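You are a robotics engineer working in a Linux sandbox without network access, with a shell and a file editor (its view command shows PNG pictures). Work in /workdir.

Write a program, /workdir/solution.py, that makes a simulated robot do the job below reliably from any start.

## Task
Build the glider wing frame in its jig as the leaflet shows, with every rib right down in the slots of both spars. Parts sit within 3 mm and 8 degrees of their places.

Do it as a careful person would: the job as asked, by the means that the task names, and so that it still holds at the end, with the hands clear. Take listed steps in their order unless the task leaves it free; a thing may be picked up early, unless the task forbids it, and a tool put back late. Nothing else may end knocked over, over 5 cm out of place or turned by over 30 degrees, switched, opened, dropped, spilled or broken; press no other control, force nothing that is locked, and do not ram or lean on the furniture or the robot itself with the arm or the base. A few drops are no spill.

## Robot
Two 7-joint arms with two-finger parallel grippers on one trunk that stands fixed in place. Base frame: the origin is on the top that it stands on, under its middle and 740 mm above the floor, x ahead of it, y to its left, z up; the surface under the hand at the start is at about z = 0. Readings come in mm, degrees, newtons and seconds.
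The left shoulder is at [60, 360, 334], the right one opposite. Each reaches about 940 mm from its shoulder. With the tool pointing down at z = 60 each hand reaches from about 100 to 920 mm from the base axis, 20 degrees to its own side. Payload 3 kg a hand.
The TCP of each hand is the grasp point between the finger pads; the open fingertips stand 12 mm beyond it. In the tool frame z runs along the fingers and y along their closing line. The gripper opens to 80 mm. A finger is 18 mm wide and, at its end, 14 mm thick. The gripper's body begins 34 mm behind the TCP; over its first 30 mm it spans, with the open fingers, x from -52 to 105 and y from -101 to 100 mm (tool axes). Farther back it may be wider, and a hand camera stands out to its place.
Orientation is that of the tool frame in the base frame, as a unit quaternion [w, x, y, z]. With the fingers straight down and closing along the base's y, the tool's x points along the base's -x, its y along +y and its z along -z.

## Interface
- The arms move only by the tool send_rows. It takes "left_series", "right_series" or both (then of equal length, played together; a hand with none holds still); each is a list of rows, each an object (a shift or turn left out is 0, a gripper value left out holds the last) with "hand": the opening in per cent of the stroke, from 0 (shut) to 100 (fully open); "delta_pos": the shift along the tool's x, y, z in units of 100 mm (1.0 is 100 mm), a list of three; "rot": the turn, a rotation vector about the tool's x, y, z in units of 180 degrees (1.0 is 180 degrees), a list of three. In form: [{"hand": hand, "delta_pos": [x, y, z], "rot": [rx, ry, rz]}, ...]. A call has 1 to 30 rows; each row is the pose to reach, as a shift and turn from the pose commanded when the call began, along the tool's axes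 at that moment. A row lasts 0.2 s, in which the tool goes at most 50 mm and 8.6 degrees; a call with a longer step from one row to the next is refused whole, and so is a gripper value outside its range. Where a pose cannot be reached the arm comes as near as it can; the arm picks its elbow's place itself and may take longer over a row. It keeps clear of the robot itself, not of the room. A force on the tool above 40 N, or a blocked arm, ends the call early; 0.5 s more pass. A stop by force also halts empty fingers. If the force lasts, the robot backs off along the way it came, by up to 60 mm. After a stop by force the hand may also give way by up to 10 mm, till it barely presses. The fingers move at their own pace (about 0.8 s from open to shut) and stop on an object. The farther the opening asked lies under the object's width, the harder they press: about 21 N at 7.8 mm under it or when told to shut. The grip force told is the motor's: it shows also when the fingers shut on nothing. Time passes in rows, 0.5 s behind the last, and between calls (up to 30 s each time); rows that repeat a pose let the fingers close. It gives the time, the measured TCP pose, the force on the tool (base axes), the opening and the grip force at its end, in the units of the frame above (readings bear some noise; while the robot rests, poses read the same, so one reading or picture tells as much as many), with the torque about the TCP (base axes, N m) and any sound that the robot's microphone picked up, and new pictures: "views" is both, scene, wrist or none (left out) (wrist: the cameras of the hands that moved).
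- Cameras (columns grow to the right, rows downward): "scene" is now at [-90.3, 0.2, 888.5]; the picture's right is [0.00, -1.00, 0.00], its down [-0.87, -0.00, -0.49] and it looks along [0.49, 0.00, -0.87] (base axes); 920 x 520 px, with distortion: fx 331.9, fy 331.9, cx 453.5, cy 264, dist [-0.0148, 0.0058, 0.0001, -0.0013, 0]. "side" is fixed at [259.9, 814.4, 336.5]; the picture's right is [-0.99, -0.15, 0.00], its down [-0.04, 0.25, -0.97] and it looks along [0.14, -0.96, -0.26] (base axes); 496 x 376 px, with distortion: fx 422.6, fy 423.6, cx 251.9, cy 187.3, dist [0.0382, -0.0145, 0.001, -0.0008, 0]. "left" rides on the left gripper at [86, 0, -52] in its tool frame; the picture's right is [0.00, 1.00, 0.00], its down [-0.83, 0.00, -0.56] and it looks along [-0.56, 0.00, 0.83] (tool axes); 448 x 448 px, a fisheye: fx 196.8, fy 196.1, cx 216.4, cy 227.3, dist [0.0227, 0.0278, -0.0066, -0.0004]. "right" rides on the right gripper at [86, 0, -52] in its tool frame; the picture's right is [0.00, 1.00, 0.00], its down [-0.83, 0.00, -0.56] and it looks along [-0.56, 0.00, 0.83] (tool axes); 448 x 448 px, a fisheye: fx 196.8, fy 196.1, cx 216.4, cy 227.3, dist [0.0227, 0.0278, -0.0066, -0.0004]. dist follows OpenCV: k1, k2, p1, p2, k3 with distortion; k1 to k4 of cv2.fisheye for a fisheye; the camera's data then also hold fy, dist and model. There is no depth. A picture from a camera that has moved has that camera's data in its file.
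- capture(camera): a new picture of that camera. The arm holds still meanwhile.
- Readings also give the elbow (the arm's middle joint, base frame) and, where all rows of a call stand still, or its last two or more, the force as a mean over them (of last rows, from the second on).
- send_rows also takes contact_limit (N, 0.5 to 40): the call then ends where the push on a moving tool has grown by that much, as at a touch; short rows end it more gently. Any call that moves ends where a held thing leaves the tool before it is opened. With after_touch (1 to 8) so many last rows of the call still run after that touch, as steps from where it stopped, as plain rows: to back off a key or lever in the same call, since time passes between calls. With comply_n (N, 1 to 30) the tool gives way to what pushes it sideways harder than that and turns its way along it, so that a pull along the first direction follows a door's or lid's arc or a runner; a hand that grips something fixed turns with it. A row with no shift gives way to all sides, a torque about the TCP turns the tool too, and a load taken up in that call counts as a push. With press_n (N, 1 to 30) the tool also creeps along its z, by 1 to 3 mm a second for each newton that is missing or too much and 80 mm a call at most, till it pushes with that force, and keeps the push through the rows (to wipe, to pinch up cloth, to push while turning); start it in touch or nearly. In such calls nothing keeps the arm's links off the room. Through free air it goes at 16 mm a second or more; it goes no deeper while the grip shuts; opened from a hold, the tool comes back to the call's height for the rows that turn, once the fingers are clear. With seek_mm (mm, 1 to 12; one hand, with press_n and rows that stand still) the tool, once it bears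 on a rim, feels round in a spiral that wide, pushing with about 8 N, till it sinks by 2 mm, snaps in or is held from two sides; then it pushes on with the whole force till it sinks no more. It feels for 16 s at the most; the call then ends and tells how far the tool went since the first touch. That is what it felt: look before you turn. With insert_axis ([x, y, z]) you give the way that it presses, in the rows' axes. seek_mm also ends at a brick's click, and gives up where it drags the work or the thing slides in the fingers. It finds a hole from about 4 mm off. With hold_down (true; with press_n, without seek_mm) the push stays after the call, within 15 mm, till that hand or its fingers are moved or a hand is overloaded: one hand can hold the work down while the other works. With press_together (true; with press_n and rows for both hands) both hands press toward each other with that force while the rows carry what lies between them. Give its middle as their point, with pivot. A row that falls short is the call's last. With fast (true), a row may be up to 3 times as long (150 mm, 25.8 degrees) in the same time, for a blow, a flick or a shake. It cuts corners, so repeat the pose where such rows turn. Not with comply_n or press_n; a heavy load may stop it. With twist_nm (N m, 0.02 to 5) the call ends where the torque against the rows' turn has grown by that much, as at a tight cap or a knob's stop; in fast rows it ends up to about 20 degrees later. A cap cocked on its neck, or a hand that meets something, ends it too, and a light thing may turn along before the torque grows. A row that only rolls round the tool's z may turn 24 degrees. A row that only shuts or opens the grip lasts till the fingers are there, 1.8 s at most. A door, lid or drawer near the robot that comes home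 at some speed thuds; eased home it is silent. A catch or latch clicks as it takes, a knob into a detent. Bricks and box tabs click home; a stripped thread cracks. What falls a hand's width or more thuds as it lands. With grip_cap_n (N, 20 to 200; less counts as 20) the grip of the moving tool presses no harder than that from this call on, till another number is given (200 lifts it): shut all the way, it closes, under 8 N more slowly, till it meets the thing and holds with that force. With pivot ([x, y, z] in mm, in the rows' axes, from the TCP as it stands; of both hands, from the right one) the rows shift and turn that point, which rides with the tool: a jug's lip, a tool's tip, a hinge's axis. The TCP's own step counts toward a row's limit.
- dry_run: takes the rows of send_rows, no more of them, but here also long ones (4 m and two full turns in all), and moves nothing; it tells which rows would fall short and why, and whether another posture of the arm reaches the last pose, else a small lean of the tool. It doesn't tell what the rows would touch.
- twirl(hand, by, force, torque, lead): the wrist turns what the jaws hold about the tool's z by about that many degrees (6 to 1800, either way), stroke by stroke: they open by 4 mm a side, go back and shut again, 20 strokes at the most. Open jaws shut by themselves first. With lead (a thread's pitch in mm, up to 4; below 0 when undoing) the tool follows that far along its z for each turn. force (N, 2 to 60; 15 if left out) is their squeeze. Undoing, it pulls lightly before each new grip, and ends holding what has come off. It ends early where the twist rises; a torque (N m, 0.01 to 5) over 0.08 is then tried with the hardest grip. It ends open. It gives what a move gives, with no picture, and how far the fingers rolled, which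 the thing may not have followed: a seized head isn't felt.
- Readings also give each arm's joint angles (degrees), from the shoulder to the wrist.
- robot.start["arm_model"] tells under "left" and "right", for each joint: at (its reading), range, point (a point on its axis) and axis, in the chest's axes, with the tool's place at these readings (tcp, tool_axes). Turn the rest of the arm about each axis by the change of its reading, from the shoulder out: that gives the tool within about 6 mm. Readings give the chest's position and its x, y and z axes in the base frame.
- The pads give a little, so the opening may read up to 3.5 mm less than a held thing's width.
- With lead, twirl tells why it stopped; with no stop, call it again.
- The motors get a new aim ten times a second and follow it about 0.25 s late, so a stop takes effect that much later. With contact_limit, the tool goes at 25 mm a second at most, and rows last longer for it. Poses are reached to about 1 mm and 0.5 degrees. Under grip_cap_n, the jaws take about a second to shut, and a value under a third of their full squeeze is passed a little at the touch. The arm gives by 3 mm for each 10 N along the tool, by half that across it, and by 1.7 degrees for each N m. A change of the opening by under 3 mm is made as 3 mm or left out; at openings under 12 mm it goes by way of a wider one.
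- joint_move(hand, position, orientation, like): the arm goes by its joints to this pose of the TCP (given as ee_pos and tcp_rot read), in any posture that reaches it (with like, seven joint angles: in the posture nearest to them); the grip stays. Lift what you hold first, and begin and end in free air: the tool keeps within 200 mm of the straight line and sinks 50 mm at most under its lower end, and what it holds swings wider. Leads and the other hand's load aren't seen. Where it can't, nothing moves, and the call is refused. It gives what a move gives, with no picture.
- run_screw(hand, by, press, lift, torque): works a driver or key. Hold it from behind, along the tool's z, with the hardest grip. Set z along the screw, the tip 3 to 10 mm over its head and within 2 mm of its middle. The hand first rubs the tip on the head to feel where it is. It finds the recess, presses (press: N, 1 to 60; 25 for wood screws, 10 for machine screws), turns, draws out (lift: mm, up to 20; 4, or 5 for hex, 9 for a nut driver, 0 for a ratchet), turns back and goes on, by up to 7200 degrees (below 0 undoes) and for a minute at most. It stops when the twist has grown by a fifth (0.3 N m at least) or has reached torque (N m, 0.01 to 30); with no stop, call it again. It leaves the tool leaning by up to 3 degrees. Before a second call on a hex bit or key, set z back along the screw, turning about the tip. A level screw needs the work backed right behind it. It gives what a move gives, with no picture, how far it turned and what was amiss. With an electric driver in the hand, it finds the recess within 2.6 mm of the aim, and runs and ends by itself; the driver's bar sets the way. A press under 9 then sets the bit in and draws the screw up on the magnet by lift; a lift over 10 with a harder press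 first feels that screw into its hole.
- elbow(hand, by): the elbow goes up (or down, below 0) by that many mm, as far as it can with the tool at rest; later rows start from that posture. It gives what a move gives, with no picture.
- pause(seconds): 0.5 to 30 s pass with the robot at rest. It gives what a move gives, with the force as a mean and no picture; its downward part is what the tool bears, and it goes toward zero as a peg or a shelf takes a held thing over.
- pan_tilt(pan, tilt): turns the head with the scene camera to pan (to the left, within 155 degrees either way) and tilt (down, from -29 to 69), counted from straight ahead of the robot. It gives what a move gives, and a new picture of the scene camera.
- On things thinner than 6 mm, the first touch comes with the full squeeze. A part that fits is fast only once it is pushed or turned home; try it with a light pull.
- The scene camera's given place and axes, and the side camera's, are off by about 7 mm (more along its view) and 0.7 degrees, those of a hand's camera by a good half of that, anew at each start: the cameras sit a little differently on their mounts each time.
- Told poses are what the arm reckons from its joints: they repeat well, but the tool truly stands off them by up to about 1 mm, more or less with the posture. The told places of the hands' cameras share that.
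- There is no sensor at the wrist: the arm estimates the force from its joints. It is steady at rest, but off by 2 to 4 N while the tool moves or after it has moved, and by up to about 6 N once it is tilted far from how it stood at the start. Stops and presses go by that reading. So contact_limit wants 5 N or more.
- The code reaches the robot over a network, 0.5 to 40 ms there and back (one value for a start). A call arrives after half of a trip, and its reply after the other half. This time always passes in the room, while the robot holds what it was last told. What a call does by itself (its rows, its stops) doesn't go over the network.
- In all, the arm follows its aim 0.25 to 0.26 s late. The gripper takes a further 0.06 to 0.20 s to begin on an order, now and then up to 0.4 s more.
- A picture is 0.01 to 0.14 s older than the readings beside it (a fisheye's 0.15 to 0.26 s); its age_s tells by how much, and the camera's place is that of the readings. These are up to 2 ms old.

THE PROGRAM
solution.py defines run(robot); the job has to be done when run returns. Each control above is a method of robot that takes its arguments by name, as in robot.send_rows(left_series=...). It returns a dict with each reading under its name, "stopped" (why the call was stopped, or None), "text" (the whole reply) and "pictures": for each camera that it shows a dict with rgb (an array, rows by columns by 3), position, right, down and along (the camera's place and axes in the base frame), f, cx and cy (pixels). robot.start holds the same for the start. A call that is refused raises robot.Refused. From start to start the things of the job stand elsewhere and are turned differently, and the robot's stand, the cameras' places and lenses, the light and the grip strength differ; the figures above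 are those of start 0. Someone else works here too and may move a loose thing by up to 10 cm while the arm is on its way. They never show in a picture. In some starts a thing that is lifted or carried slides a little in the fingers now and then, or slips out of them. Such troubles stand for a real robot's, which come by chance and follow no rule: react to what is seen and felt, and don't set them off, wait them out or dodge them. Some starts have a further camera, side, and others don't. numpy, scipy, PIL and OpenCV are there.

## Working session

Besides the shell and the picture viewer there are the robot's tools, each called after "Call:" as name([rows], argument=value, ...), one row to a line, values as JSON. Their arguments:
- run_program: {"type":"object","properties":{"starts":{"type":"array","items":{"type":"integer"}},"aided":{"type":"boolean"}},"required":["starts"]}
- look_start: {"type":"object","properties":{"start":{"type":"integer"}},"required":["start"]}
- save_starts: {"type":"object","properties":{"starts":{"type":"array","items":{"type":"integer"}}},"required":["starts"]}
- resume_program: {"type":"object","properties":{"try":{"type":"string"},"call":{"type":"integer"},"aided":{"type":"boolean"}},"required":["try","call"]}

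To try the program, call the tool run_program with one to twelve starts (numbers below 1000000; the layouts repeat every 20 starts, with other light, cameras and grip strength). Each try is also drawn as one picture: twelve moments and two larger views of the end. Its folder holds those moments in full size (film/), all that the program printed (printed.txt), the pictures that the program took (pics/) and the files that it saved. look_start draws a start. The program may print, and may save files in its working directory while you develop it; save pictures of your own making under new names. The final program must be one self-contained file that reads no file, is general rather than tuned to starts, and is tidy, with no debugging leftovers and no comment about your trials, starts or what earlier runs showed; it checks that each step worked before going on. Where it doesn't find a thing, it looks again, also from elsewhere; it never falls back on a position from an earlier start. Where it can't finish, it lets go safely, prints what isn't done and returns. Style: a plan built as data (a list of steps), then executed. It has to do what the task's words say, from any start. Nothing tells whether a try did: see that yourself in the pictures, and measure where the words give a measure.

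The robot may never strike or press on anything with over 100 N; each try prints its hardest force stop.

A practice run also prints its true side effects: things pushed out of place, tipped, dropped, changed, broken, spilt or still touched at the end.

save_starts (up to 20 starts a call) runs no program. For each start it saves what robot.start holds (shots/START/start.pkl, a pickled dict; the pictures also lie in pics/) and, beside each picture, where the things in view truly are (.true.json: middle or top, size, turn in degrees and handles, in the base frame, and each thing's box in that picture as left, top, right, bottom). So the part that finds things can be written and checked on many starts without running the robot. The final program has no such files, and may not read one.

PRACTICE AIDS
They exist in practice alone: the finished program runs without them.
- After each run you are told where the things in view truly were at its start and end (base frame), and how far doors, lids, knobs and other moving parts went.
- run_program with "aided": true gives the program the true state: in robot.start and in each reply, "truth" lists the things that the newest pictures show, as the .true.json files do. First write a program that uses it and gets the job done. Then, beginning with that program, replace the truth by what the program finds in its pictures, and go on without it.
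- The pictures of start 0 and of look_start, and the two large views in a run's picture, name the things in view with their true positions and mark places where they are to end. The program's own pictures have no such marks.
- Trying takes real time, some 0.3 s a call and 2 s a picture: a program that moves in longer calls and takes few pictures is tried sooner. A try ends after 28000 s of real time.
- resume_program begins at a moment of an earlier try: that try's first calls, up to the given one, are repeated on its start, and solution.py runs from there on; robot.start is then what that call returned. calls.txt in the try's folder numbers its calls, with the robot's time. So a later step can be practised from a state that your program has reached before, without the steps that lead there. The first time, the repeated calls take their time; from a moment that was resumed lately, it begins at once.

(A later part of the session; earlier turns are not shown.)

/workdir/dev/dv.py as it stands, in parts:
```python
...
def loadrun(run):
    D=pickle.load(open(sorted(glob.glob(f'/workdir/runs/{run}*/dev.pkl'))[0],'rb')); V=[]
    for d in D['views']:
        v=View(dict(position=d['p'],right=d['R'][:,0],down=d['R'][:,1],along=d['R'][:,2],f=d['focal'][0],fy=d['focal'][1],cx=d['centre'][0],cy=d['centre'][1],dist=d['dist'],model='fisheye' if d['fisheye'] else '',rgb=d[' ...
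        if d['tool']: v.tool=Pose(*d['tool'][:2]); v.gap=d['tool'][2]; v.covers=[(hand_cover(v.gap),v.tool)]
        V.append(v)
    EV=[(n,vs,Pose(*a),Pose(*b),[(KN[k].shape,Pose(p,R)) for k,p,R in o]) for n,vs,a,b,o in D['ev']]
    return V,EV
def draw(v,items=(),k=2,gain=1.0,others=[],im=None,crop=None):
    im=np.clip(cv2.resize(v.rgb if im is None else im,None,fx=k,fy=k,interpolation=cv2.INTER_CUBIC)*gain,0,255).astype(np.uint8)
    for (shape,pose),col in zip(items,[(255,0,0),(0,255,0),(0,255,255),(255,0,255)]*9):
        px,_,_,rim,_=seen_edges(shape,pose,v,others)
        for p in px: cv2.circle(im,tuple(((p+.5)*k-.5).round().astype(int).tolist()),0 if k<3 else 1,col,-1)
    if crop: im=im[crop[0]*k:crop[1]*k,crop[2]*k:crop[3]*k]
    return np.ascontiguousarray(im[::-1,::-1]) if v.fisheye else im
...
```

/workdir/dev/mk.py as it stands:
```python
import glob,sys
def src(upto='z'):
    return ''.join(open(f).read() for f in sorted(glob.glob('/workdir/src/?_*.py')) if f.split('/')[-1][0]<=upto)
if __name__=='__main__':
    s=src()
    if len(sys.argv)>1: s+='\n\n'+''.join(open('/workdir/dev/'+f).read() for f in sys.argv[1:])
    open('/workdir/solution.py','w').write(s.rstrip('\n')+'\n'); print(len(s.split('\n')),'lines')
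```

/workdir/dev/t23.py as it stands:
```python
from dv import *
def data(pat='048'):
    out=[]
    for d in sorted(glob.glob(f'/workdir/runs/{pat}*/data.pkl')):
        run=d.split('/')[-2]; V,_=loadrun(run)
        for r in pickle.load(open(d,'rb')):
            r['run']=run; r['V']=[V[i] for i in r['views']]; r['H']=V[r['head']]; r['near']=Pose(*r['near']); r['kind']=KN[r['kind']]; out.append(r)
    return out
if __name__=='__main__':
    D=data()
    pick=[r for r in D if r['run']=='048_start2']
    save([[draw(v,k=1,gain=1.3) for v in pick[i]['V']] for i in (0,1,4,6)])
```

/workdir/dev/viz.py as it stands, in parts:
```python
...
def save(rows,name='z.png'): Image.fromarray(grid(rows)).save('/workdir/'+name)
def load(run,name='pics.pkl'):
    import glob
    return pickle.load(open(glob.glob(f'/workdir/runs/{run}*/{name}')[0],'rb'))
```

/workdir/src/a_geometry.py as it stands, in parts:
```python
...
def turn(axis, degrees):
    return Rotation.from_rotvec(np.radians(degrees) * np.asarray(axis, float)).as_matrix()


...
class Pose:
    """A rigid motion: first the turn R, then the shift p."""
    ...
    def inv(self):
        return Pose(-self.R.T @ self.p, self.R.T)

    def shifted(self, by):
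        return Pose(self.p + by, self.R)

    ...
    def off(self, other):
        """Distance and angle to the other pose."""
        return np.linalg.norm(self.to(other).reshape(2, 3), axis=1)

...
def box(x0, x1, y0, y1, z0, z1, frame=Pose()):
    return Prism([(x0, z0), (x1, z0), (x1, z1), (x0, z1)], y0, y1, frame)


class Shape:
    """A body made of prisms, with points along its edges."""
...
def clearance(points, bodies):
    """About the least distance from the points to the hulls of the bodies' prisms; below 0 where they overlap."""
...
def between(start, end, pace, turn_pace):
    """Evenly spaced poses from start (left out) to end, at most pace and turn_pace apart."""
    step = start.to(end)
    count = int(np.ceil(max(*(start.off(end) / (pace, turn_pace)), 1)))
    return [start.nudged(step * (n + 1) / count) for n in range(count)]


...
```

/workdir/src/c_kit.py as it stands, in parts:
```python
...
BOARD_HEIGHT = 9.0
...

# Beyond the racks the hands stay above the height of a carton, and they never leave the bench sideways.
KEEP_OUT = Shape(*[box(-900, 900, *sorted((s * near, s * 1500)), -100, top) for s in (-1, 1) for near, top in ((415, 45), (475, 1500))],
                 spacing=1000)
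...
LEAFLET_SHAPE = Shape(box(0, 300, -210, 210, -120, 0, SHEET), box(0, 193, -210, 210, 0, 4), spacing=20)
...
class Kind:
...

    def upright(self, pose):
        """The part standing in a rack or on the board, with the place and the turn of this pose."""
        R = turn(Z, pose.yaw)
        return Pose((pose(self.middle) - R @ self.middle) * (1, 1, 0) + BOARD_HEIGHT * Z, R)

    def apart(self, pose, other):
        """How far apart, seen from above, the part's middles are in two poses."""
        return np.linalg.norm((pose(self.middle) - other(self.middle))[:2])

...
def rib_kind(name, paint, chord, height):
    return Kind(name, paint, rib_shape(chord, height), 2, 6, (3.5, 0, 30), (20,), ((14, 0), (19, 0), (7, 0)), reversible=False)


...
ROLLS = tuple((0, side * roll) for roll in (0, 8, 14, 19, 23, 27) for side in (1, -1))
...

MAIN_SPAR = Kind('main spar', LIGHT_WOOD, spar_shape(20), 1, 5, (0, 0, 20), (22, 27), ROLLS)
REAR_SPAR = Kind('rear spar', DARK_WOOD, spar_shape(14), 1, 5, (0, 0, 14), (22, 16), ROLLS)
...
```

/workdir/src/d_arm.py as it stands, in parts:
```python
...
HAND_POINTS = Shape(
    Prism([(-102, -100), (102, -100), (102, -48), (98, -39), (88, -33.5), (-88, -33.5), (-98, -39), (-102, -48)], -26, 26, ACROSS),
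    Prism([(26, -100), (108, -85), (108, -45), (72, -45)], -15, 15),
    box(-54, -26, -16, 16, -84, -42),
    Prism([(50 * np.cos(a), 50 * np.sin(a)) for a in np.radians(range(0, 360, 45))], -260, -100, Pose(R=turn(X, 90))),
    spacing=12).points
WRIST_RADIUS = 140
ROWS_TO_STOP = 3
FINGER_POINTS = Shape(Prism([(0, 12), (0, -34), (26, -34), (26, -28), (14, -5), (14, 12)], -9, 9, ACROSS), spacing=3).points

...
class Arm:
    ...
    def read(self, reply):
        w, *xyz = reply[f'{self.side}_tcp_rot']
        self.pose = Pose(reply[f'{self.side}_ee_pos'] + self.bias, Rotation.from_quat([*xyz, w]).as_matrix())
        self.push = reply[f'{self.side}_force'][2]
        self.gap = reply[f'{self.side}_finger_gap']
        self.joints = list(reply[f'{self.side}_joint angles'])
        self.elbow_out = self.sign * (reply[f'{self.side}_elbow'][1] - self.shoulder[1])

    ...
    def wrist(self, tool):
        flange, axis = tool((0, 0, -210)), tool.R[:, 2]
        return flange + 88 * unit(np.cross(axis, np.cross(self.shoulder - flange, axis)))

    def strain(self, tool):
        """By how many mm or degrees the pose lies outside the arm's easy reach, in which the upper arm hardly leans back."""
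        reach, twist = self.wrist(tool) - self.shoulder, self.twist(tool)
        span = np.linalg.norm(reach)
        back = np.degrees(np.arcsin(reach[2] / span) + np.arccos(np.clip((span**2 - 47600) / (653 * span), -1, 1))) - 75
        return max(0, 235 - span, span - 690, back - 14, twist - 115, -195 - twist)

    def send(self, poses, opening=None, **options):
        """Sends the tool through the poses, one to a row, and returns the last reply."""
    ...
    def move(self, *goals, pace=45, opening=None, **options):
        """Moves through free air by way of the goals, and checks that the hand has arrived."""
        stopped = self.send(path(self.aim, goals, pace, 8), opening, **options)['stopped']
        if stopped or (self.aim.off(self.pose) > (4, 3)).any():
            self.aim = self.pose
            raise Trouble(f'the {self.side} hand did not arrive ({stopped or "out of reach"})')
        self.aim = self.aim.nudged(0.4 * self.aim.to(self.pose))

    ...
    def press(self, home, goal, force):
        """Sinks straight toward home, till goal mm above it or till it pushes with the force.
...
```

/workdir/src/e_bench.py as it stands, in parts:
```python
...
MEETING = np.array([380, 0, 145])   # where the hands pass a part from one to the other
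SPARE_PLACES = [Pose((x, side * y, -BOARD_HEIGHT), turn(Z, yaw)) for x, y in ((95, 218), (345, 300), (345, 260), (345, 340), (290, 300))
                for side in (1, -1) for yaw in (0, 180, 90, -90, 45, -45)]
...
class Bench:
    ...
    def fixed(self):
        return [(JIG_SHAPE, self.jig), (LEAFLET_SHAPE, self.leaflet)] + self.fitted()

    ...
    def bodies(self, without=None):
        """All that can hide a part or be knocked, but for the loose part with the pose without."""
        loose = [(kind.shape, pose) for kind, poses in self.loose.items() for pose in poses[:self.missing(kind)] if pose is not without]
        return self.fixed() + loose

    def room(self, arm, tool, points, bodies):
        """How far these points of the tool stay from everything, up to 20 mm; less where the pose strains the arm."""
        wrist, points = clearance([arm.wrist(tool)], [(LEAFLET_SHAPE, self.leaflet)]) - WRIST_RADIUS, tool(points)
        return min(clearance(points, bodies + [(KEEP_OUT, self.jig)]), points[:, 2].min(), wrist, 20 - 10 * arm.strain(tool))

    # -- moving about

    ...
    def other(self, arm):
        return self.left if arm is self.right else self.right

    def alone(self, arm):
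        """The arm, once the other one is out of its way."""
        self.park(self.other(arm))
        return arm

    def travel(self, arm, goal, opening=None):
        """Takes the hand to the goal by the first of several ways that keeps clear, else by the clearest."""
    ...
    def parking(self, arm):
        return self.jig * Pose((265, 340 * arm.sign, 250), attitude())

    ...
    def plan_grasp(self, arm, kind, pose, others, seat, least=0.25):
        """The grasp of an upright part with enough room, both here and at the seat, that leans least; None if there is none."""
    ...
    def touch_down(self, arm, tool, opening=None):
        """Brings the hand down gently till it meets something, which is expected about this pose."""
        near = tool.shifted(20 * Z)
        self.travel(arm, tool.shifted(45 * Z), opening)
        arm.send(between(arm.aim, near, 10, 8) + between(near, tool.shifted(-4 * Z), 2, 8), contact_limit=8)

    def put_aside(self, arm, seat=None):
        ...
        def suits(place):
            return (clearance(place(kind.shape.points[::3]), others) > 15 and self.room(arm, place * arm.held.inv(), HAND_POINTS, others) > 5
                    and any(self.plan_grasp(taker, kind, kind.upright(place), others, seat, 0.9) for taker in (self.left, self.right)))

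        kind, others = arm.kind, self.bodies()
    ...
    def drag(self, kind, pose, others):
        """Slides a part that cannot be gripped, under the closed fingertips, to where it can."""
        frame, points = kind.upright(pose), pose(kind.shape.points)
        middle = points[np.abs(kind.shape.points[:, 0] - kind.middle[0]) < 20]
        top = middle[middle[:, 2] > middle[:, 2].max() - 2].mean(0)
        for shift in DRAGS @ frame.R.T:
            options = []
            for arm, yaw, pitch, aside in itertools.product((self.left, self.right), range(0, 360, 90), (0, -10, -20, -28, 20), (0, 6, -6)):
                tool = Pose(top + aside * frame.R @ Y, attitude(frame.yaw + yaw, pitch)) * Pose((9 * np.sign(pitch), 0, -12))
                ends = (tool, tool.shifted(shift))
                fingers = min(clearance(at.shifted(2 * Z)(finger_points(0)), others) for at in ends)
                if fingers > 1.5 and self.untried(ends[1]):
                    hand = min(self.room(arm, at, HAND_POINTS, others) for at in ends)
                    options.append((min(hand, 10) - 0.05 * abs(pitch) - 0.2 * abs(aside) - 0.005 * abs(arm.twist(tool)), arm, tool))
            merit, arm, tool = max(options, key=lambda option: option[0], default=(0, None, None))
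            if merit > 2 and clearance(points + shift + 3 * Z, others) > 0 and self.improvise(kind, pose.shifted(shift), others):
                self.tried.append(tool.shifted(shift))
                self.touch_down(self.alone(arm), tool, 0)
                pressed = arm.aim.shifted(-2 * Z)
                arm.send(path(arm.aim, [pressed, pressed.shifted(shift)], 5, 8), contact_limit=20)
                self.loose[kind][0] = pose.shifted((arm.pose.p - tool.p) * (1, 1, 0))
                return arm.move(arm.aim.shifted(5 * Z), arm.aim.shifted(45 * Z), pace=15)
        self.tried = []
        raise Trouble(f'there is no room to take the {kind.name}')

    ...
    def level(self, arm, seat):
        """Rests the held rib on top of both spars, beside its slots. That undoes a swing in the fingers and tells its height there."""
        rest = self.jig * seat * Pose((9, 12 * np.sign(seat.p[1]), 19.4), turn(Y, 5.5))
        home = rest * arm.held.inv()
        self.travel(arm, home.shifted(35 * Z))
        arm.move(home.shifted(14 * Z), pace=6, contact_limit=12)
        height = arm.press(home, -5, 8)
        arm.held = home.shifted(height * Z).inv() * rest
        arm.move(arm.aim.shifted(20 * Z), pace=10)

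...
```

View /workdir/runs/050_start2/film.png

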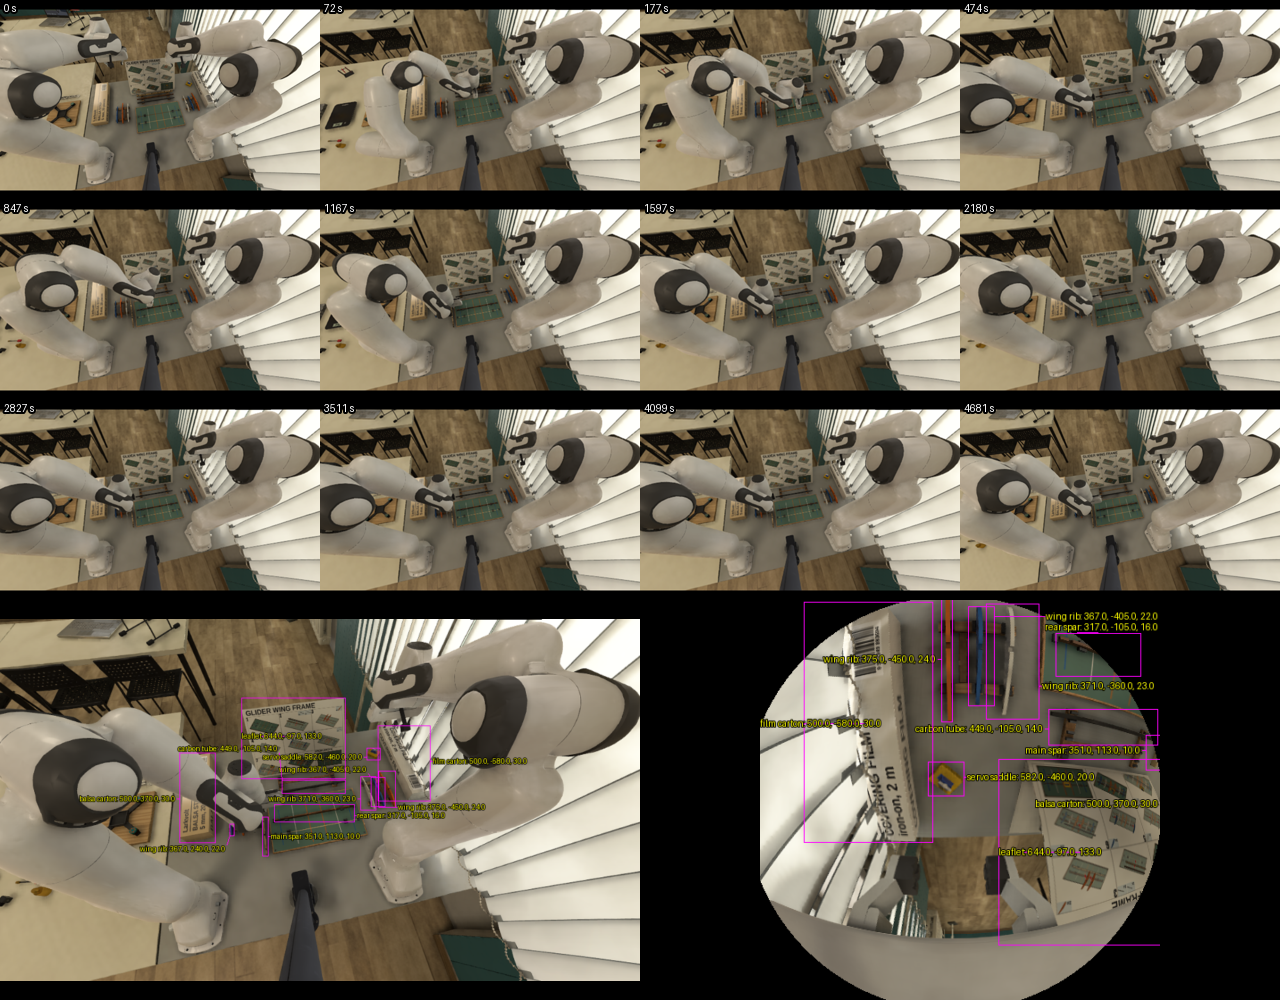

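```bash
cd /workdir && grep -E "^(79|80|81|82|83|99|100|101|21|22|23) " runs/050_start2/trace.txt | cut -c1-250; grep -E "passed its limit|TROUBLE" runs/050_start2/log.txt | cut -c1-200; grep -B12 -m1 "fingers meet" runs/050_start2/log.txt | grep -v refine | cut -c1-250;  grep -B12 -m1 "out of reach" runs/050_start2/log.txt | grep -v refine | cut -c1-250
```

```text
21 right 249.5 [421.0, -105.6, 17.7] [0.0, 0.003, 1.0, 0.002] elbow [234.1, -252.0, 587.9] [30.5, 24.3, 3.3, 145.6, -6.7, 10.1, 40.3] [0.3, -0.6, 0.7] 0.0
22 right 252.9 [422.1, -45.8, 17.6] [0.0, 0.003, 1.0, 0.001] elbow [232.1, -225.8, 577.0] [36.6, 27.3, 3.3, 138.7, -6.0, 14.0, 45.7] [-0.8, -3.7, 6.5] 0.0
23 right 254.2 [421.3, -45.9, 60.3] [0.0, 0.003, 1.0, 0.002] elbow [208.0, -247.1, 601.9] [35.3, 20.2, 4.9, 140.7, -4.6, 19.1, 44.5] [0.8, -0.3, -0.2] 0.0
79 left 400.3 [350.4, 112.8, 65.7] [-0.001, 0.003, 1.0, 0.003] elbow [173.0, 286.0, 631.2] [26.2, 9.9, 11.8, 158.3, -10.4, 12.4, 47.6] [-0.1, 1.2, 0.4] 4.3
80 left 401.2 [350.4, 112.1, 66.8] [0.0, 0.003, 1.0, 0.002] elbow [172.0, 285.9, 631.9] [26.1, 9.7, 12.0, 158.3, -10.1, 12.5, 47.5] [-0.3, 1.0, 0.6] 4.3
81 left 405.1 [350.6, 112.7, 20.6] [-0.002, -0.001, 1.0, -0.002] elbow [213.0, 257.0, 604.0] [31.8, 19.7, 4.7, 155.9, -15.7, 4.6, 52.0] [1.5, 2.4, 2.4] 4.3
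82 left 406.6 [350.7, 114.2, 20.6] [-0.003, -0.002, 1.0, -0.002] elbow [212.9, 258.0, 604.1] [31.8, 19.6, 4.6, 156.0, -15.7, 4.7, 51.9] [1.7, 5.3, 1.1] 19.7
83 left 408.0 [350.2, 113.0, 65.2] [-0.001, -0.002, 1.0, -0.003] elbow [173.1, 287.0, 630.8] [25.2, 10.0, 12.8, 158.5, -9.3, 11.8, 47.0] [0.9, -0.5, 0.9] 20.3
99 left 450.4 [350.8, 112.4, 65.8] [0.001, -0.001, 1.0, 0.0] elbow [175.0, 288.0, 631.2] [23.3, 10.1, 14.2, 158.3, -12.1, 12.2, 49.2] [-1.3, 2.1, -0.5] 4.3
100 left 454.7 [350.2, 112.3, 20.9] [0.0, 0.003, 1.0, 0.001] elbow [214.1, 259.0, 604.1] [31.0, 19.7, 4.8, 155.6, -20.1, 5.0, 55.2] [0.5, 0.7, 1.7] 4.3
101 left 456.4 [350.4, 114.0, 20.7] [0.0, 0.002, 1.0, 0.002] elbow [214.0, 260.0, 604.0] [31.0, 19.6, 4.7, 155.8, -20.1, 5.0, 55.3] [1.6, 5.4, 1.7] 19.7
 405.1    ## call 81 stopped in row 15 (left hand): the force on the tool passed its limit at 40 N (the readings are from after the stop); the commanded pose is now the measured one []
 660.9 TROUBLE no main spar is to be found
1116.5 TROUBLE no main spar is to be found
1165.8    ## call 360 stopped in row 16 (left hand): the force on the tool passed its limit at 40 N (the readings are from after the stop); the commanded pose is now the measured one []
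1508.1 TROUBLE no main spar is to be found
1939.4 TROUBLE the fingers meet something at the main spar
1990.6 TROUBLE the right hand did not arrive (out of reach)
2449.5 TROUBLE no main spar is to be found
2860.5 TROUBLE no main spar is to be found
3112.6    ## call 1120 stopped in row 15 (left hand): the force on the tool passed its limit at 40 N (the readings are from after the stop); the commanded pose is now the measured one []
3287.1 TROUBLE the fingers meet something at the main spar
3344.6 TROUBLE the fingers meet something at the main spar
3440.2    ## call 1248 stopped in row 15 (left hand): the force on the tool passed its limit at 40 N (the readings are from after the stop); the commanded pose is now the measured one []
3592.3    ## call 1306 stopped in row 15 (left hand): the force on the tool passed its limit at 40 N (the readings are from after the stop); the commanded pose is now the measured one []
3834.8    ## call 1402 stopped in row 15 (left hand): the force on the tool passed its limit at 40 N (the readings are from after the stop); the commanded pose is now the measured one []
3837.8 TROUBLE no main spar is to be found
3891.5    ## call 1424 stopped in row 15 (left hand): the force on the tool passed its limit at 40 N (the readings are from after the stop); the commanded pose is now the measured one []
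4252.4 TROUBLE no main spar is to be found
4681.4 TROUBLE no main spar is to be found
1921.8     make_out v [124, 125, 126, 127] [(0.85, [351.0, 124.0, 2.0], 90), (0.84, [351.0, 124.0, 2.0], 89), (0.64, [351.0, 126.0, 12.0], 142), (0.6, [349.0, 124.0, 6.0], 109), (0.5, [355.0, 124.0, 4.0], 71), (0.47, [360.0, 123.0, 9.0], 109)]
1921.8   LOCATE main spar near [351. 112.  19.] (array([350.6, 123.8,   2.5]), '[350.6 113.8   2.4][ 89.5   0.  179.8]', 'true', ([350.0, 124.0, 3.0], 180.0, 90)) call 665
1921.8     grasp None
1921.8     grasp None
1921.8     improvise [351. 124.   2.] ('left', '[430.6 123.5  11. ][ 0.5 -0.  -0.2] open 44 w 20.0 held [-80.    8.5  10. ][ 90.   0. 180.]')
1939.4    ## call 668 stopped in row 4 (left hand): the force on the tool changed by as much as was asked; the commanded pose now lies on the row's line, as far along as the tool got []
1939.4 TROUBLE the fingers meet something at the main spar
1952.2     make_out v [128, 129] [(0.82, [350.0, 124.0, 2.0], 90), (0.81, [350.0, 124.0, 3.0], 92), (0.61, [349.0, 125.0, 5.0], 98), (0.6, [350.0, 126.0, 12.0], 145), (0.6, [346.0, 124.0, 6.0], 109), (0.47, [351.0, 123.0, 8.0], 52)]
1966.0     make_out v [128, 129, 130, 131] [(0.82, [351.0, 124.0, 2.0], 91), (0.82, [351.0, 123.0, 4.0], 101), (0.63, [351.0, 125.0, 10.0], 136), (0.63, [349.0, 125.0, 4.0], 97), (0.49, [351.0, 127.0, 6.0], 54), (0.47, [372.0, 123.0, 10.0], 102)]
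1966.0   LOCATE main spar near [351. 124.   2.] (array([351. , 123.9,   2.4]), '[350.9 113.9   2.5][ 90.8   0.1 179.8]', 'true', ([350.0, 124.0, 3.0], 180.0, 90)) call 680
1966.0     grasp None
1966.0     grasp None
1966.0     improvise [351. 124.   2.] ('right', '[463.  123.7  11. ][  0.8   0.1 179.8] open 44 w 20.0 held [-112.     8.5   10. ][-90.   0.   0.]')
1990.6    ## call 687 None ['right hand out of reach, approached as far as the arm can: row 5 (row 5: the arm would meet the other arm; short by 5.0 mm and 0.0 degrees)']
```

```bash
cd /workdir && python - <<'E'
def sub(f,a,b):
    s=open(f).read(); assert s.count(a)==1,(f,a,s.count(a)); open(f,'w').write(s.replace(a,b))
sub('src/c_kit.py','''# Beyond the racks the hands''','''# The rails of the racks beside and behind the jig, which the fingers keep off.
RAILS = Shape(*[box(x0, x1, *sorted((s * y0, s * y1)), -BOARD_HEIGHT, top) for s in (-1, 1)
                for x0, x1, y0, y1, top in ((180, 280, 110, 130, 1), (54, 72, 241, 359, -1), (154, 172, 241, 359, -1))], spacing=20)

# Beyond the racks the hands''')
sub('src/c_kit.py','''    def upright(self, pose):
        """The part standing in a rack or on the board, with the place and the turn of this pose."""
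        R = turn(Z, pose.yaw)
        return Pose((pose(self.middle) - R @ self.middle) * (1, 1, 0) + BOARD_HEIGHT * Z, R)
''','''    def upright(self, pose, ground=BOARD_HEIGHT):
        """The part standing at the height ground, with the place and the turn of this pose."""
        R = turn(Z, pose.yaw)
        return Pose((pose(self.middle) - R @ self.middle) * (1, 1, 0) + ground * Z, R)
''')
sub('src/c_kit.py',"(3.5, 0, 30), (20,),","(3.5, 0, 30), (20, 14),")
sub('src/c_kit.py',"(0, 0, 20), (22, 27), ROLLS","(0, 0, 20), (22, 27, 16), ROLLS")
sub('src/e_bench.py',"((95, 218), (345","((95, 223), (345")
sub('src/e_bench.py',"        return self.fixed() + loose\n","        return self.fixed() + [(RAILS, self.jig)] + loose\n")
sub('src/e_bench.py','''        wrist, points = clearance([arm.wrist(tool)], [(LEAFLET_SHAPE, self.leaflet)]) - WRIST_RADIUS, tool(points)
        return min(clearance(points, bodies + [(KEEP_OUT, self.jig)]), points[:, 2].min(), wrist, 20 - 10 * arm.strain(tool))
''','''        wrist, points = clearance([arm.wrist(tool)], [(LEAFLET_SHAPE, self.leaflet)]) - WRIST_RADIUS, tool(points)
        hands = np.linalg.norm((tool.p - self.parking(self.other(arm)).p)[:2]) - HANDS_APART
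        return min(clearance(points, bodies + [(KEEP_OUT, self.jig)]), points[:, 2].min(), wrist, hands, 20 - 10 * arm.strain(tool))
''')
sub('src/d_arm.py',"WRIST_RADIUS = 140\n","WRIST_RADIUS = 140\nHANDS_APART = 160\n")
sub('src/e_bench.py','''        """Brings the hand down gently till it meets something, which is expected about this pose."""
        near = tool.shifted(20 * Z)
        self.travel(arm, tool.shifted(45 * Z), opening)
        arm.send(between(arm.aim, near, 10, 8) + between(near, tool.shifted(-4 * Z), 2, 8), contact_limit=8)
''','''        """Brings the hand down gently till it bears on something, which is expected about this pose. Returns how far above the pose that is."""
        self.travel(arm, tool.shifted(35 * Z), opening)
        arm.send(between(arm.aim, tool.shifted(14 * Z), 6, 8), contact_limit=12)
        return arm.press(tool, -5, 8)
''')
sub('src/e_bench.py','''            return (clearance(place(kind.shape.points[::3]), others) > 15 and self.room(arm, place * arm.held.inv(), HAND_POINTS, others) > 5
                    and any(self.plan_grasp(taker, kind, kind.upright(place), others, seat, 0.9) for taker in (self.left, self.right)))
''','''            return (kind.apart(place, self.origin) > 20 and clearance(place(kind.shape.points[::3]), others) > 12
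                    and self.room(arm, place * arm.held.inv(), HAND_POINTS, others) > 5
                    and any(self.plan_grasp(taker, kind, kind.upright(place, 0), others, seat, 0.7) for taker in (self.left, self.right)))
''')
sub('src/e_bench.py','''                self.touch_down(self.alone(arm), tool, 0)
                pressed = arm.aim.shifted(-2 * Z)
''','''                pressed = tool.shifted((self.touch_down(self.alone(arm), tool, 0) - 1.5) * Z)
''')
sub('src/e_bench.py','''        self.travel(arm, home.shifted(35 * Z))
        arm.move(home.shifted(14 * Z), pace=6, contact_limit=12)
        height = arm.press(home, -5, 8)
        arm.held = home.shifted(height * Z).inv() * rest
''','''        arm.held = home.shifted(self.touch_down(arm, home) * Z).inv() * rest
''')
E
cat > dev/t28.py <<'E'
from dv import *
V,EV=loadrun('050'); D=pickle.load(open(glob.glob('/workdir/runs/050*/dev.pkl')[0],'rb')); jig=Pose(*D['states'][0]['jig'])
R=Shape(*RAILS.prisms,spacing=3)
ims=[draw(V[i],[(R,jig)],k=2,gain=1.6)[:896,:896] for i in (0,8,9,1)]
save(np.vstack([np.hstack(ims[:2]),np.hstack(ims[2:])]))
E
python dev/t28.py; cat dev/t26.py
```

```text
from t23 import *
import time,os
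class R0:
    pass
def bench(S):
    b=Bench.__new__(Bench); up=lambda t:t and Pose(*t)
    b.jig,b.leaflet=up(S['jig']),up(S['leaflet']); b.loose={k:[up(p) for p in l] for k,l in zip(KINDS,S['loose'])}
    b.seated=[(PLAN[i][2]['kind'],PLAN[i][2]['seat']) for i in S['seated']]; b.tried=[]; b.astray=True; b.origin=Pose()
    for side,d in zip(('left','right'),S['arms']):
        a=Arm.__new__(Arm); a.side,a.sign=side,1 if side=='left' else -1; a.shoulder=np.array([60,360*a.sign,334]); a.mount=up(d['mount']); a.kind=None; a.gap=20; setattr(b,side,a)
    return b
def G(g): return '%s open %.0f w %.1f held %s'%(P(g.tool*Pose(R=turn(Y,180))),g.opening,g.width,P(g.held.inv()*Pose(R=turn(Y,180))))
if __name__=='__main__':
    D=data(); poses=pickle.load(open('poses048.pkl','rb')); sel=[int(a) for a in sys.argv[1:]]
    for i,r in enumerate(D):
        if sel and i not in sel: continue
        b=bench(r['state']); k=r['kind']; p=k.squared(Pose(*poses[i])); t0=time.time(); others=b.bodies()
        n=[a.side for a in (b.left,b.right) if b.plan_grasp(a,k,p,others,None)]
        c=b.improvise(k,p,others)
        print(i,k.name,P(p),'normal',n,'|',c and (c[0].side,G(c[1])),'%.1fs'%(time.time()-t0),flush=True)Traceback (most recent call last):
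  File "/workdir/dev/t28.py", line 5, in <module>
    save(np.vstack([np.hstack(ims[:2]),np.hstack(ims[2:])]))
    ~~~~^^^^^^^^^^^^^^^^^^^^^^^^^^^^^^^^^^^^^^^^^^^^^^^^^^^^
  File "/workdir/dev/viz.py", line 32, in save
    def save(rows,name='z.png'): Image.fromarray(grid(rows)).save('/workdir/'+name)
                                                 ~~~~^^^^^^
  File "/workdir/dev/viz.py", line 29, in grid
    h=max(i.shape[0] for i in r); rs.append(np.hstack([np.pad(i,((0,h-i.shape[0]),(0,2),(0,0))) for i in r]))
                                                       ~~~~~~^^^^^^^^^^^^^^^^^^^^^^^^^^^^^^^^^^
    pad_width = _as_pairs(pad_width, array.ndim, as_index=True)
    return np.broadcast_to(x, (ndim, 2)).tolist()
           ~~~~~~~~~~~~~~~^^^^^^^^^^^^^^
    return _broadcast_to(array, shape, subok=subok, readonly=True)
    it = np.nditer(
        (array,), flags=['multi_index', 'refs_ok', 'zerosize_ok'] + extras,
        op_flags=['readonly'], itershape=shape, order='C')
ValueError: operands could not be broadcast together with remapped shapes [original->remapped]: (3,2)  and requested shape (1,2)
```

View /workdir/z.png

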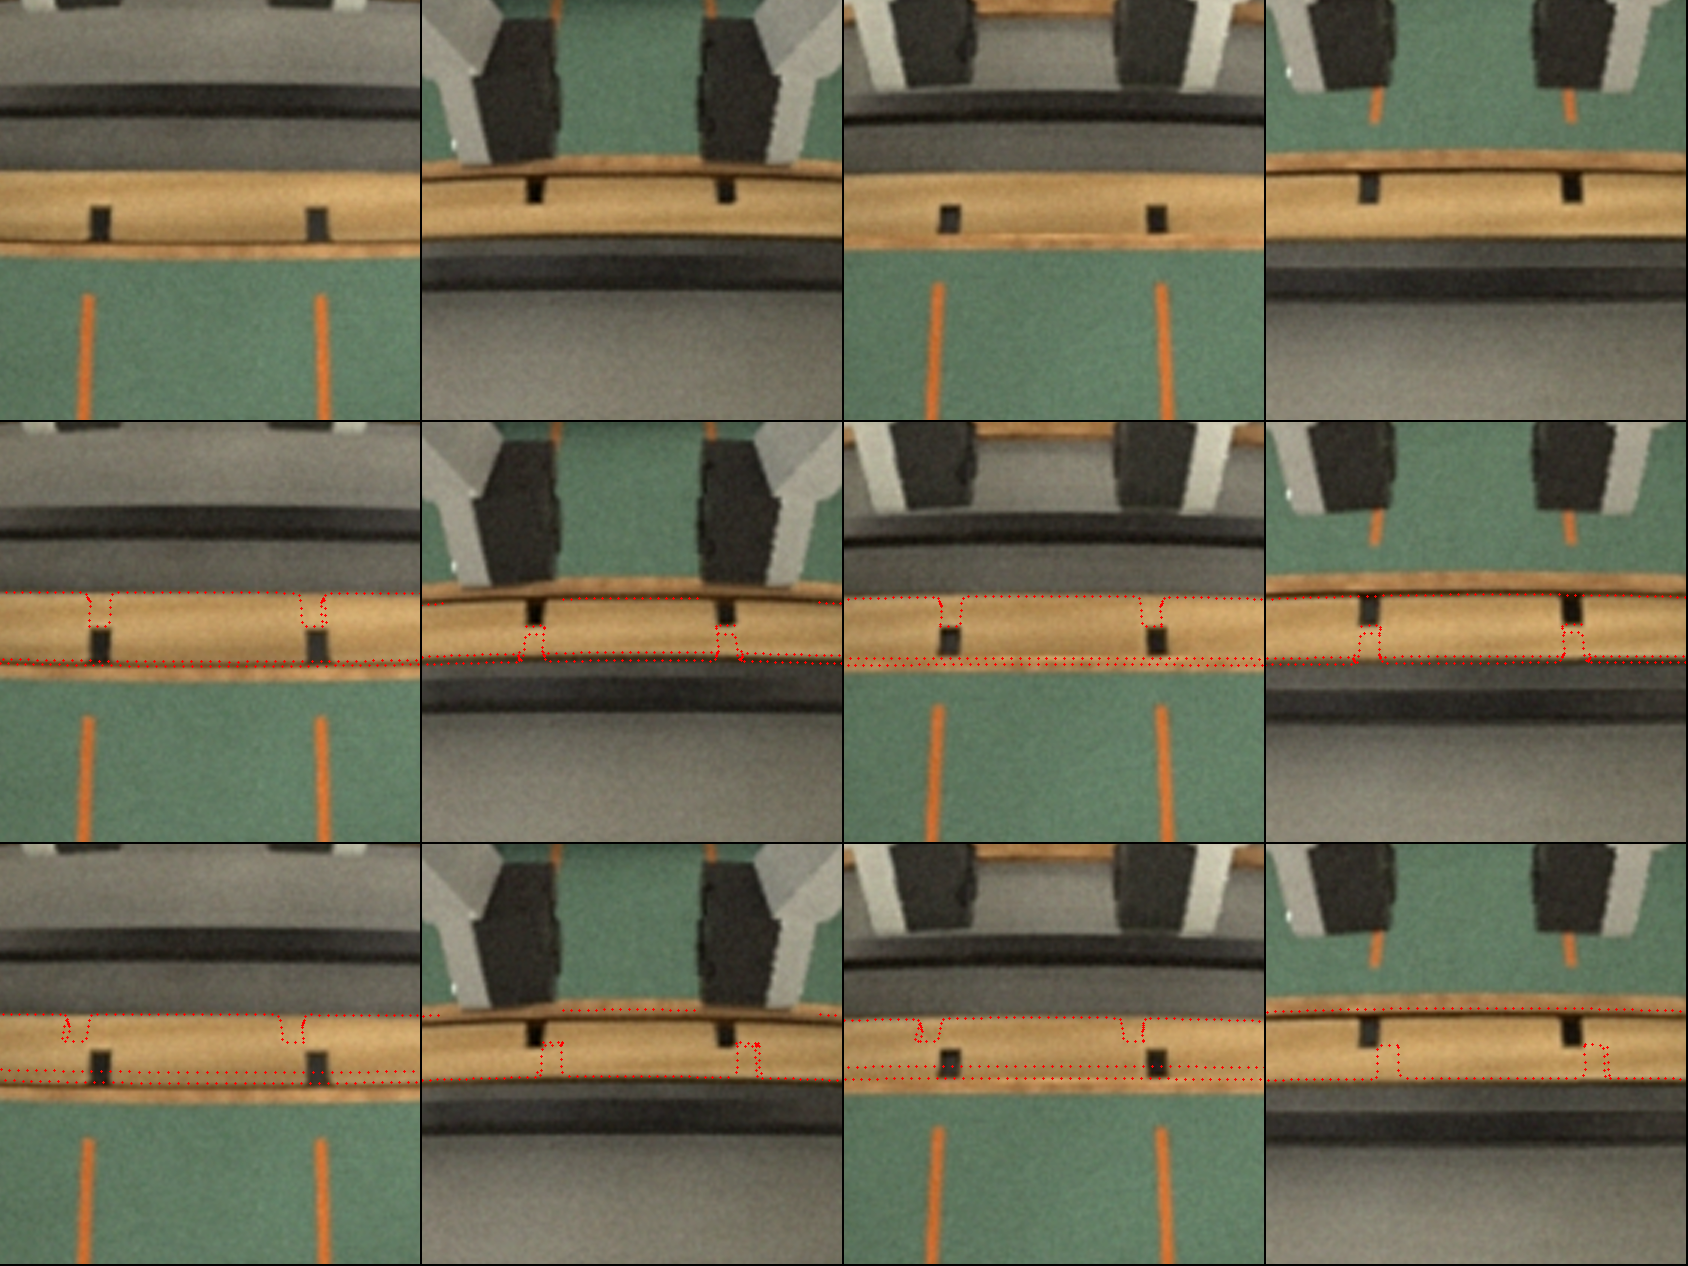

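```bash
cd /workdir && sed -i 's/^save(.*/save([ims[:2],ims[2:]])/; s/\[:896,:896\]/[100:800,50:850]/' dev/t28.py && python dev/t28.py
```

```text
(no output)
```

View /workdir/z.png

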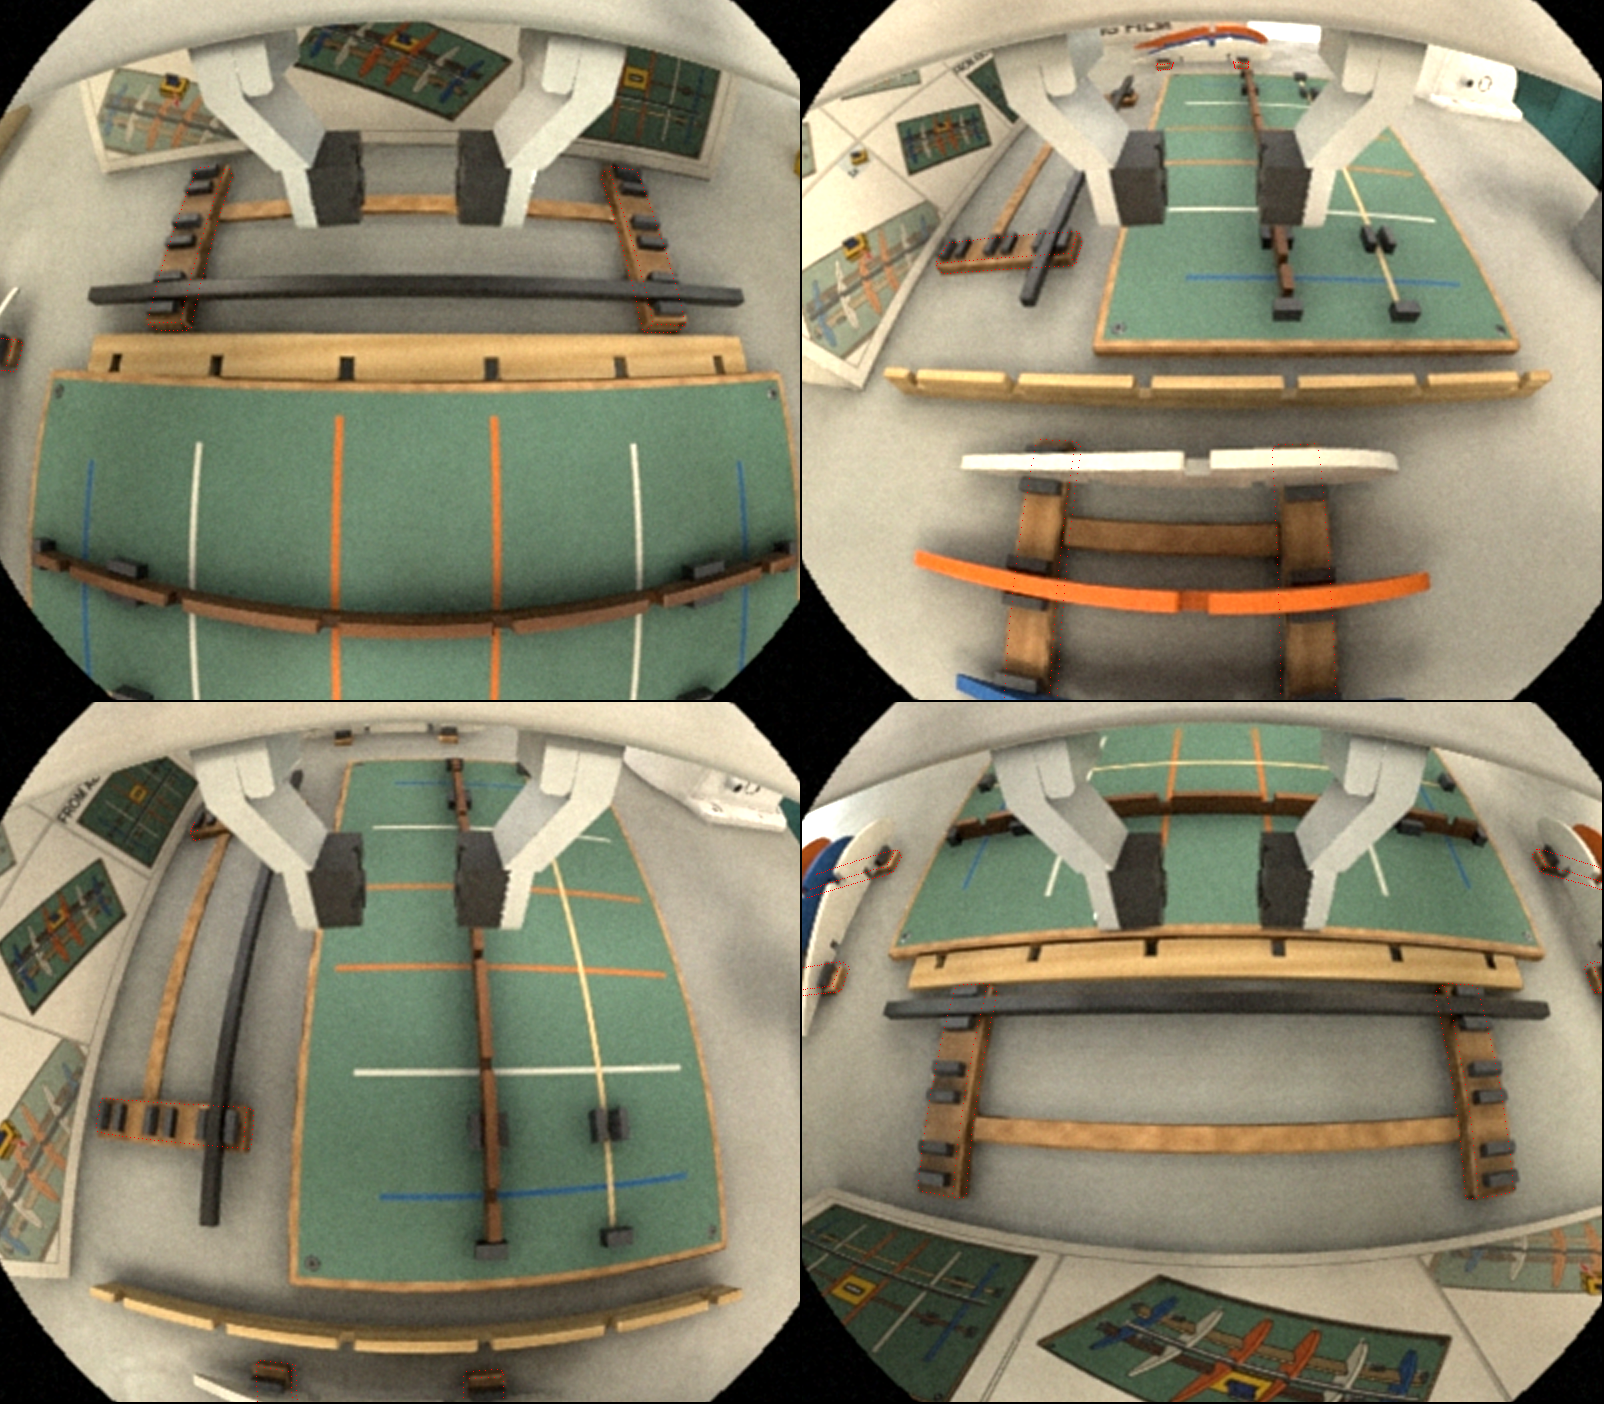

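```bash
cd /workdir && python dev/mk.py log.py && python -m pyflakes solution.py 2>/dev/null | head; cd dev && timeout 500 python t26.py 2>&1 | cut -c1-230
```

```text
1728 lines
0 blue rib [339.  290.3   7.8][ 0.   0.4 -0.2] normal ['left', 'right'] | ('right', '[349.2 290.3  35.6][  0.   -0.4 179.8] open 16 w 6.0 held [10.   0.  27.9][  0.  -0. 180.]') 0.2s
1 blue rib [316.4 -51.   20.4][78.4  5.6 12.1] normal [] | ('right', '[281.  -70.4  29.6][ -1.7 -19.4  12.8] open 47 w 23.0 held [-39.4   3.   11.8][-90.   0.  25.]') 0.3s
2 carbon tube [448.8 -53.1   9.5][ 0.  -0.  89.7] normal ['left', 'right'] | ('left', '[448.8 -53.1  18.5][  0.    0.  -90.3] open 18 w 8.0 held [0. 0. 9.][  0.  -0. 180.]') 0.7s
3 servo saddle [ 628.  -319.8   -0.9][ 0.  -1.7 96.8] normal ['right'] | ('right', '[ 628.5 -323.4   18.8][  0.  -16.7  96.8] open 50 w 40.0 held [-3.   0.  19.8][  0. -15.   0.]') 0.3s
4 blue rib [334.6 226.1   7.7][-0.  -0.2  0.1] normal ['left', 'right'] | ('left', '[360.5 226.2  33.7][-0.  -0.2  0.1] open 16 w 6.0 held [26.   0.  25.9][ 0. -0.  0.]') 0.2s
5 blue rib [ 344.7 -354.2    8.3][ 0.  -0.1 -0.4] normal ['right'] | ('right', '[ 386.7 -354.5   33.1][ 0.  -0.1 -0.4] open 16 w 6.0 held [42.   0.  24.7][ 0. -0.  0.]') 0.2s
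6 carbon tube [277.6 -54.6  28.1][ 0.   0.3 89.9] normal ['left', 'right'] | ('right', '[277.6 -54.6  42.1][ 0.   0.3 89.9] open 18 w 8.0 held [-0.  0. 14.][ 0. -0.  0.]') 0.8s
7 servo saddle [ 443.4 -260.3    0.5][   0.     0.4 -179.2] normal ['right'] | ('right', '[ 443.3 -260.3   18.5][-0.  -0.4  0.8] open 50 w 40.0 held [ 0.  0. 18.][  0.  -0. 180.]') 0.2s
8 rear spar [ 418.3 -105.5    2.5][88.6  0.  90.2] normal [] | None 0.6s
9 main spar [ 508.  -105.3   13.7][66.  -0.7 85. ] normal [] | None 2.6s
10 orange rib [337.3 200.6  18.4][-104.1    1.8    4.5] normal [] | None 0.6s
11 orange rib [ 336.  -449.8    7.9][ 0.  -0.   0.3] normal ['right'] | ('right', '[ 381.9 -449.6   36.2][ 0.  -0.   0.3] open 16 w 6.0 held [46.   0.  28.3][ 0. -0.  0.]') 0.1s
12 white rib [339.5 156.9  18.1][-106.6    2.     4. ] normal [] | ('left', '[374.4 173.4  18.2][   1.6   -2.  -176. ] open 43 w 27.4 held [36.  -5.5 13.7][ -90.    0. -180.]') 0.6s
13 white rib [ 301.2 -149.3   12.2][90.   0.   6.5] normal [] | ('left', '[ 338.5 -158.8   21.2][   0.    -0.  -173.5] open 37 w 27.4 held [36.   9.  13.7][ 90.   0. 180.]') 0.1s
14 blue rib [ 302.6 -140.8   11.9][-90.2  -0.1   0.4] normal [] | ('left', '[ 344.5 -128.6   20.9][   0.2    0.1 -179.6] open 34 w 23.7 held [42.  -9.  11.9][ -90.    0. -180.]') 0.1s
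15 carbon tube [ 449.7 -103.8   10. ][-0.   0.2 89.8] normal ['left', 'right'] | ('left', '[ 449.5 -151.7   19.2][  0.   -0.2 -90.2] open 15 w 8.0 held [-48.   0.   9.][  0.  -0. 180.]') 0.8s
16 servo saddle [ 405.5 -233.     9.2][ 0.   0.3 72.8] normal ['left', 'right'] | ('left', '[ 405.5 -232.9   27.2][   0.    -0.3 -107.2] open 50 w 40.0 held [ 0.  0. 18.][  0.  -0. 180.]') 0.2s
17 blue rib [335.8 289.9   7.8][ 0.   0.  -0.4] normal ['left', 'right'] | ('left', '[377.9 289.6  32.4][ 0.   0.  -0.4] open 16 w 6.0 held [42.   0.  24.7][ 0. -0.  0.]') 0.2s
18 blue rib [ 327.1 -257.6    1.5][36.2  0.2 -5.4] normal [] | ('right', '[ 367.6 -275.5   19.8][ 1.2  0.2 -5.4] open 30 w 6.0 held [42.  0. 23.][ 0. -0.  0.]') 0.5s
19 carbon tube [448.1 -55.1   9.3][ 0.   0.1 89.4] normal ['left', 'right'] | ('left', '[448.1 -55.   18.3][  0.   -0.1 -90.6] open 18 w 8.0 held [0. 0. 9.][  0.  -0. 180.]') 0.7s
20 white rib [437.7 322.2   9.3][ -97.8   -1.5 -179.7] normal [] | None 0.6s
21 white rib [ 308.  -250.4    6.2][63.6  1.9 -5.9] normal [] | None 0.4s
22 blue rib [342.1 161.8   3.5][67.   0.2 -0.2] normal [] | None 0.3s
23 blue rib [ 332.6 -285.9    0.1][ 0.  -0.1 -0.3] normal ['left', 'right'] | ('right', '[ 374.6 -286.1   24.9][ 0.  -0.1 -0.3] open 16 w 6.0 held [42.   0.  24.7][ 0. -0.  0.]') 0.2s
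24 carbon tube [449.  -55.1   9.5][-0.  -0.  90.2] normal ['left', 'right'] | ('left', '[449.  -55.1  18.5][ -0.    0.  -89.8] open 18 w 8.0 held [0. 0. 9.][  0.  -0. 180.]') 0.7s
25 servo saddle [ 522.8 -330.6   -1.2][-0.  -1.5 93.1] normal ['right'] | ('right', '[ 522.8 -331.1   16.8][ 1.5 -0.   3.1] open 62 w 52.0 held [ 0.  0. 18.][  0.  -0. -90.]') 0.2s
26 rear spar [317.  -54.2   9.1][  0.    0.1 -89.9] normal ['left', 'right'] | ('right', '[317.  -54.2  24.1][ 0.  -0.1 90.1] open 15 w 5.0 held [ 0.  0. 15.][  0.  -0. 180.]') 0.5s
27 main spar [522.  -54.6  11.3][ 28.2  -0.  -89.8] normal [] | ('left', '[509.8 -54.6  34.2][ 28.2  -0.  -89.8] open 15 w 5.0 held [-0.  0. 26.][ 0. -0.  0.]') 0.6s
28 orange rib [335.  244.6   8.4][ 0.  -0.1  0.5] normal ['left', 'right'] | ('left', '[380.9 245.   36.8][ 0.  -0.1  0.5] open 16 w 6.0 held [46.   0.  28.3][ 0. -0.  0.]') 0.2s
29 orange rib [ 333.9 -400.3    7.9][-0.  -0.  -0.1] normal ['right'] | ('right', '[ 379.9 -400.4   36.3][-0.  -0.  -0.1] open 16 w 6.0 held [46.   0.  28.3][ 0. -0.  0.]') 0.1s
30 white rib [424.4 323.1  12.9][ -98.8    0.3 -177.5] normal [] | ('left', '[389.1 306.7  19.5][ 8.8 -0.3  2.5] open 51 w 27.4 held [36.  -9.  13.7][ -90.    0. -180.]') 0.9s
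31 blue rib [337.4 289.    8.6][-16.   -0.3   0.3] normal [] | ('right', '[331.2 296.4  34.6][   1.     0.3 -179.7] open 22 w 6.0 held [-6.   0.  27.1][  0.  -0. 180.]') 0.7s
32 blue rib [ 335.9 -354.5    8.1][ 0.  -0.3 -0.1] normal ['right'] | ('right', '[ 393.7 -354.6   29.4][ 0.  -0.3 -0.1] open 16 w 6.0 held [58.  0. 21.][ 0. -0.  0.]') 0.2s
33 carbon tube [449.  -55.7   9.9][ 0.  -0.  90.1] normal ['left', 'right'] | ('right', '[448.9   8.3  18.9][ 0.  -0.  90.1] open 15 w 8.0 held [64.  0.  9.][ 0. -0.  0.]') 0.7s
34 servo saddle [ 610.8 -389.    -0.1][0.  1.6 2.5] normal ['right'] | ('right', '[ 611.3 -389.    17.9][ -1.6  -0.  -87.5] open 62 w 52.0 held [ 0.  0. 18.][  0.  -0. -90.]') 0.2s
```

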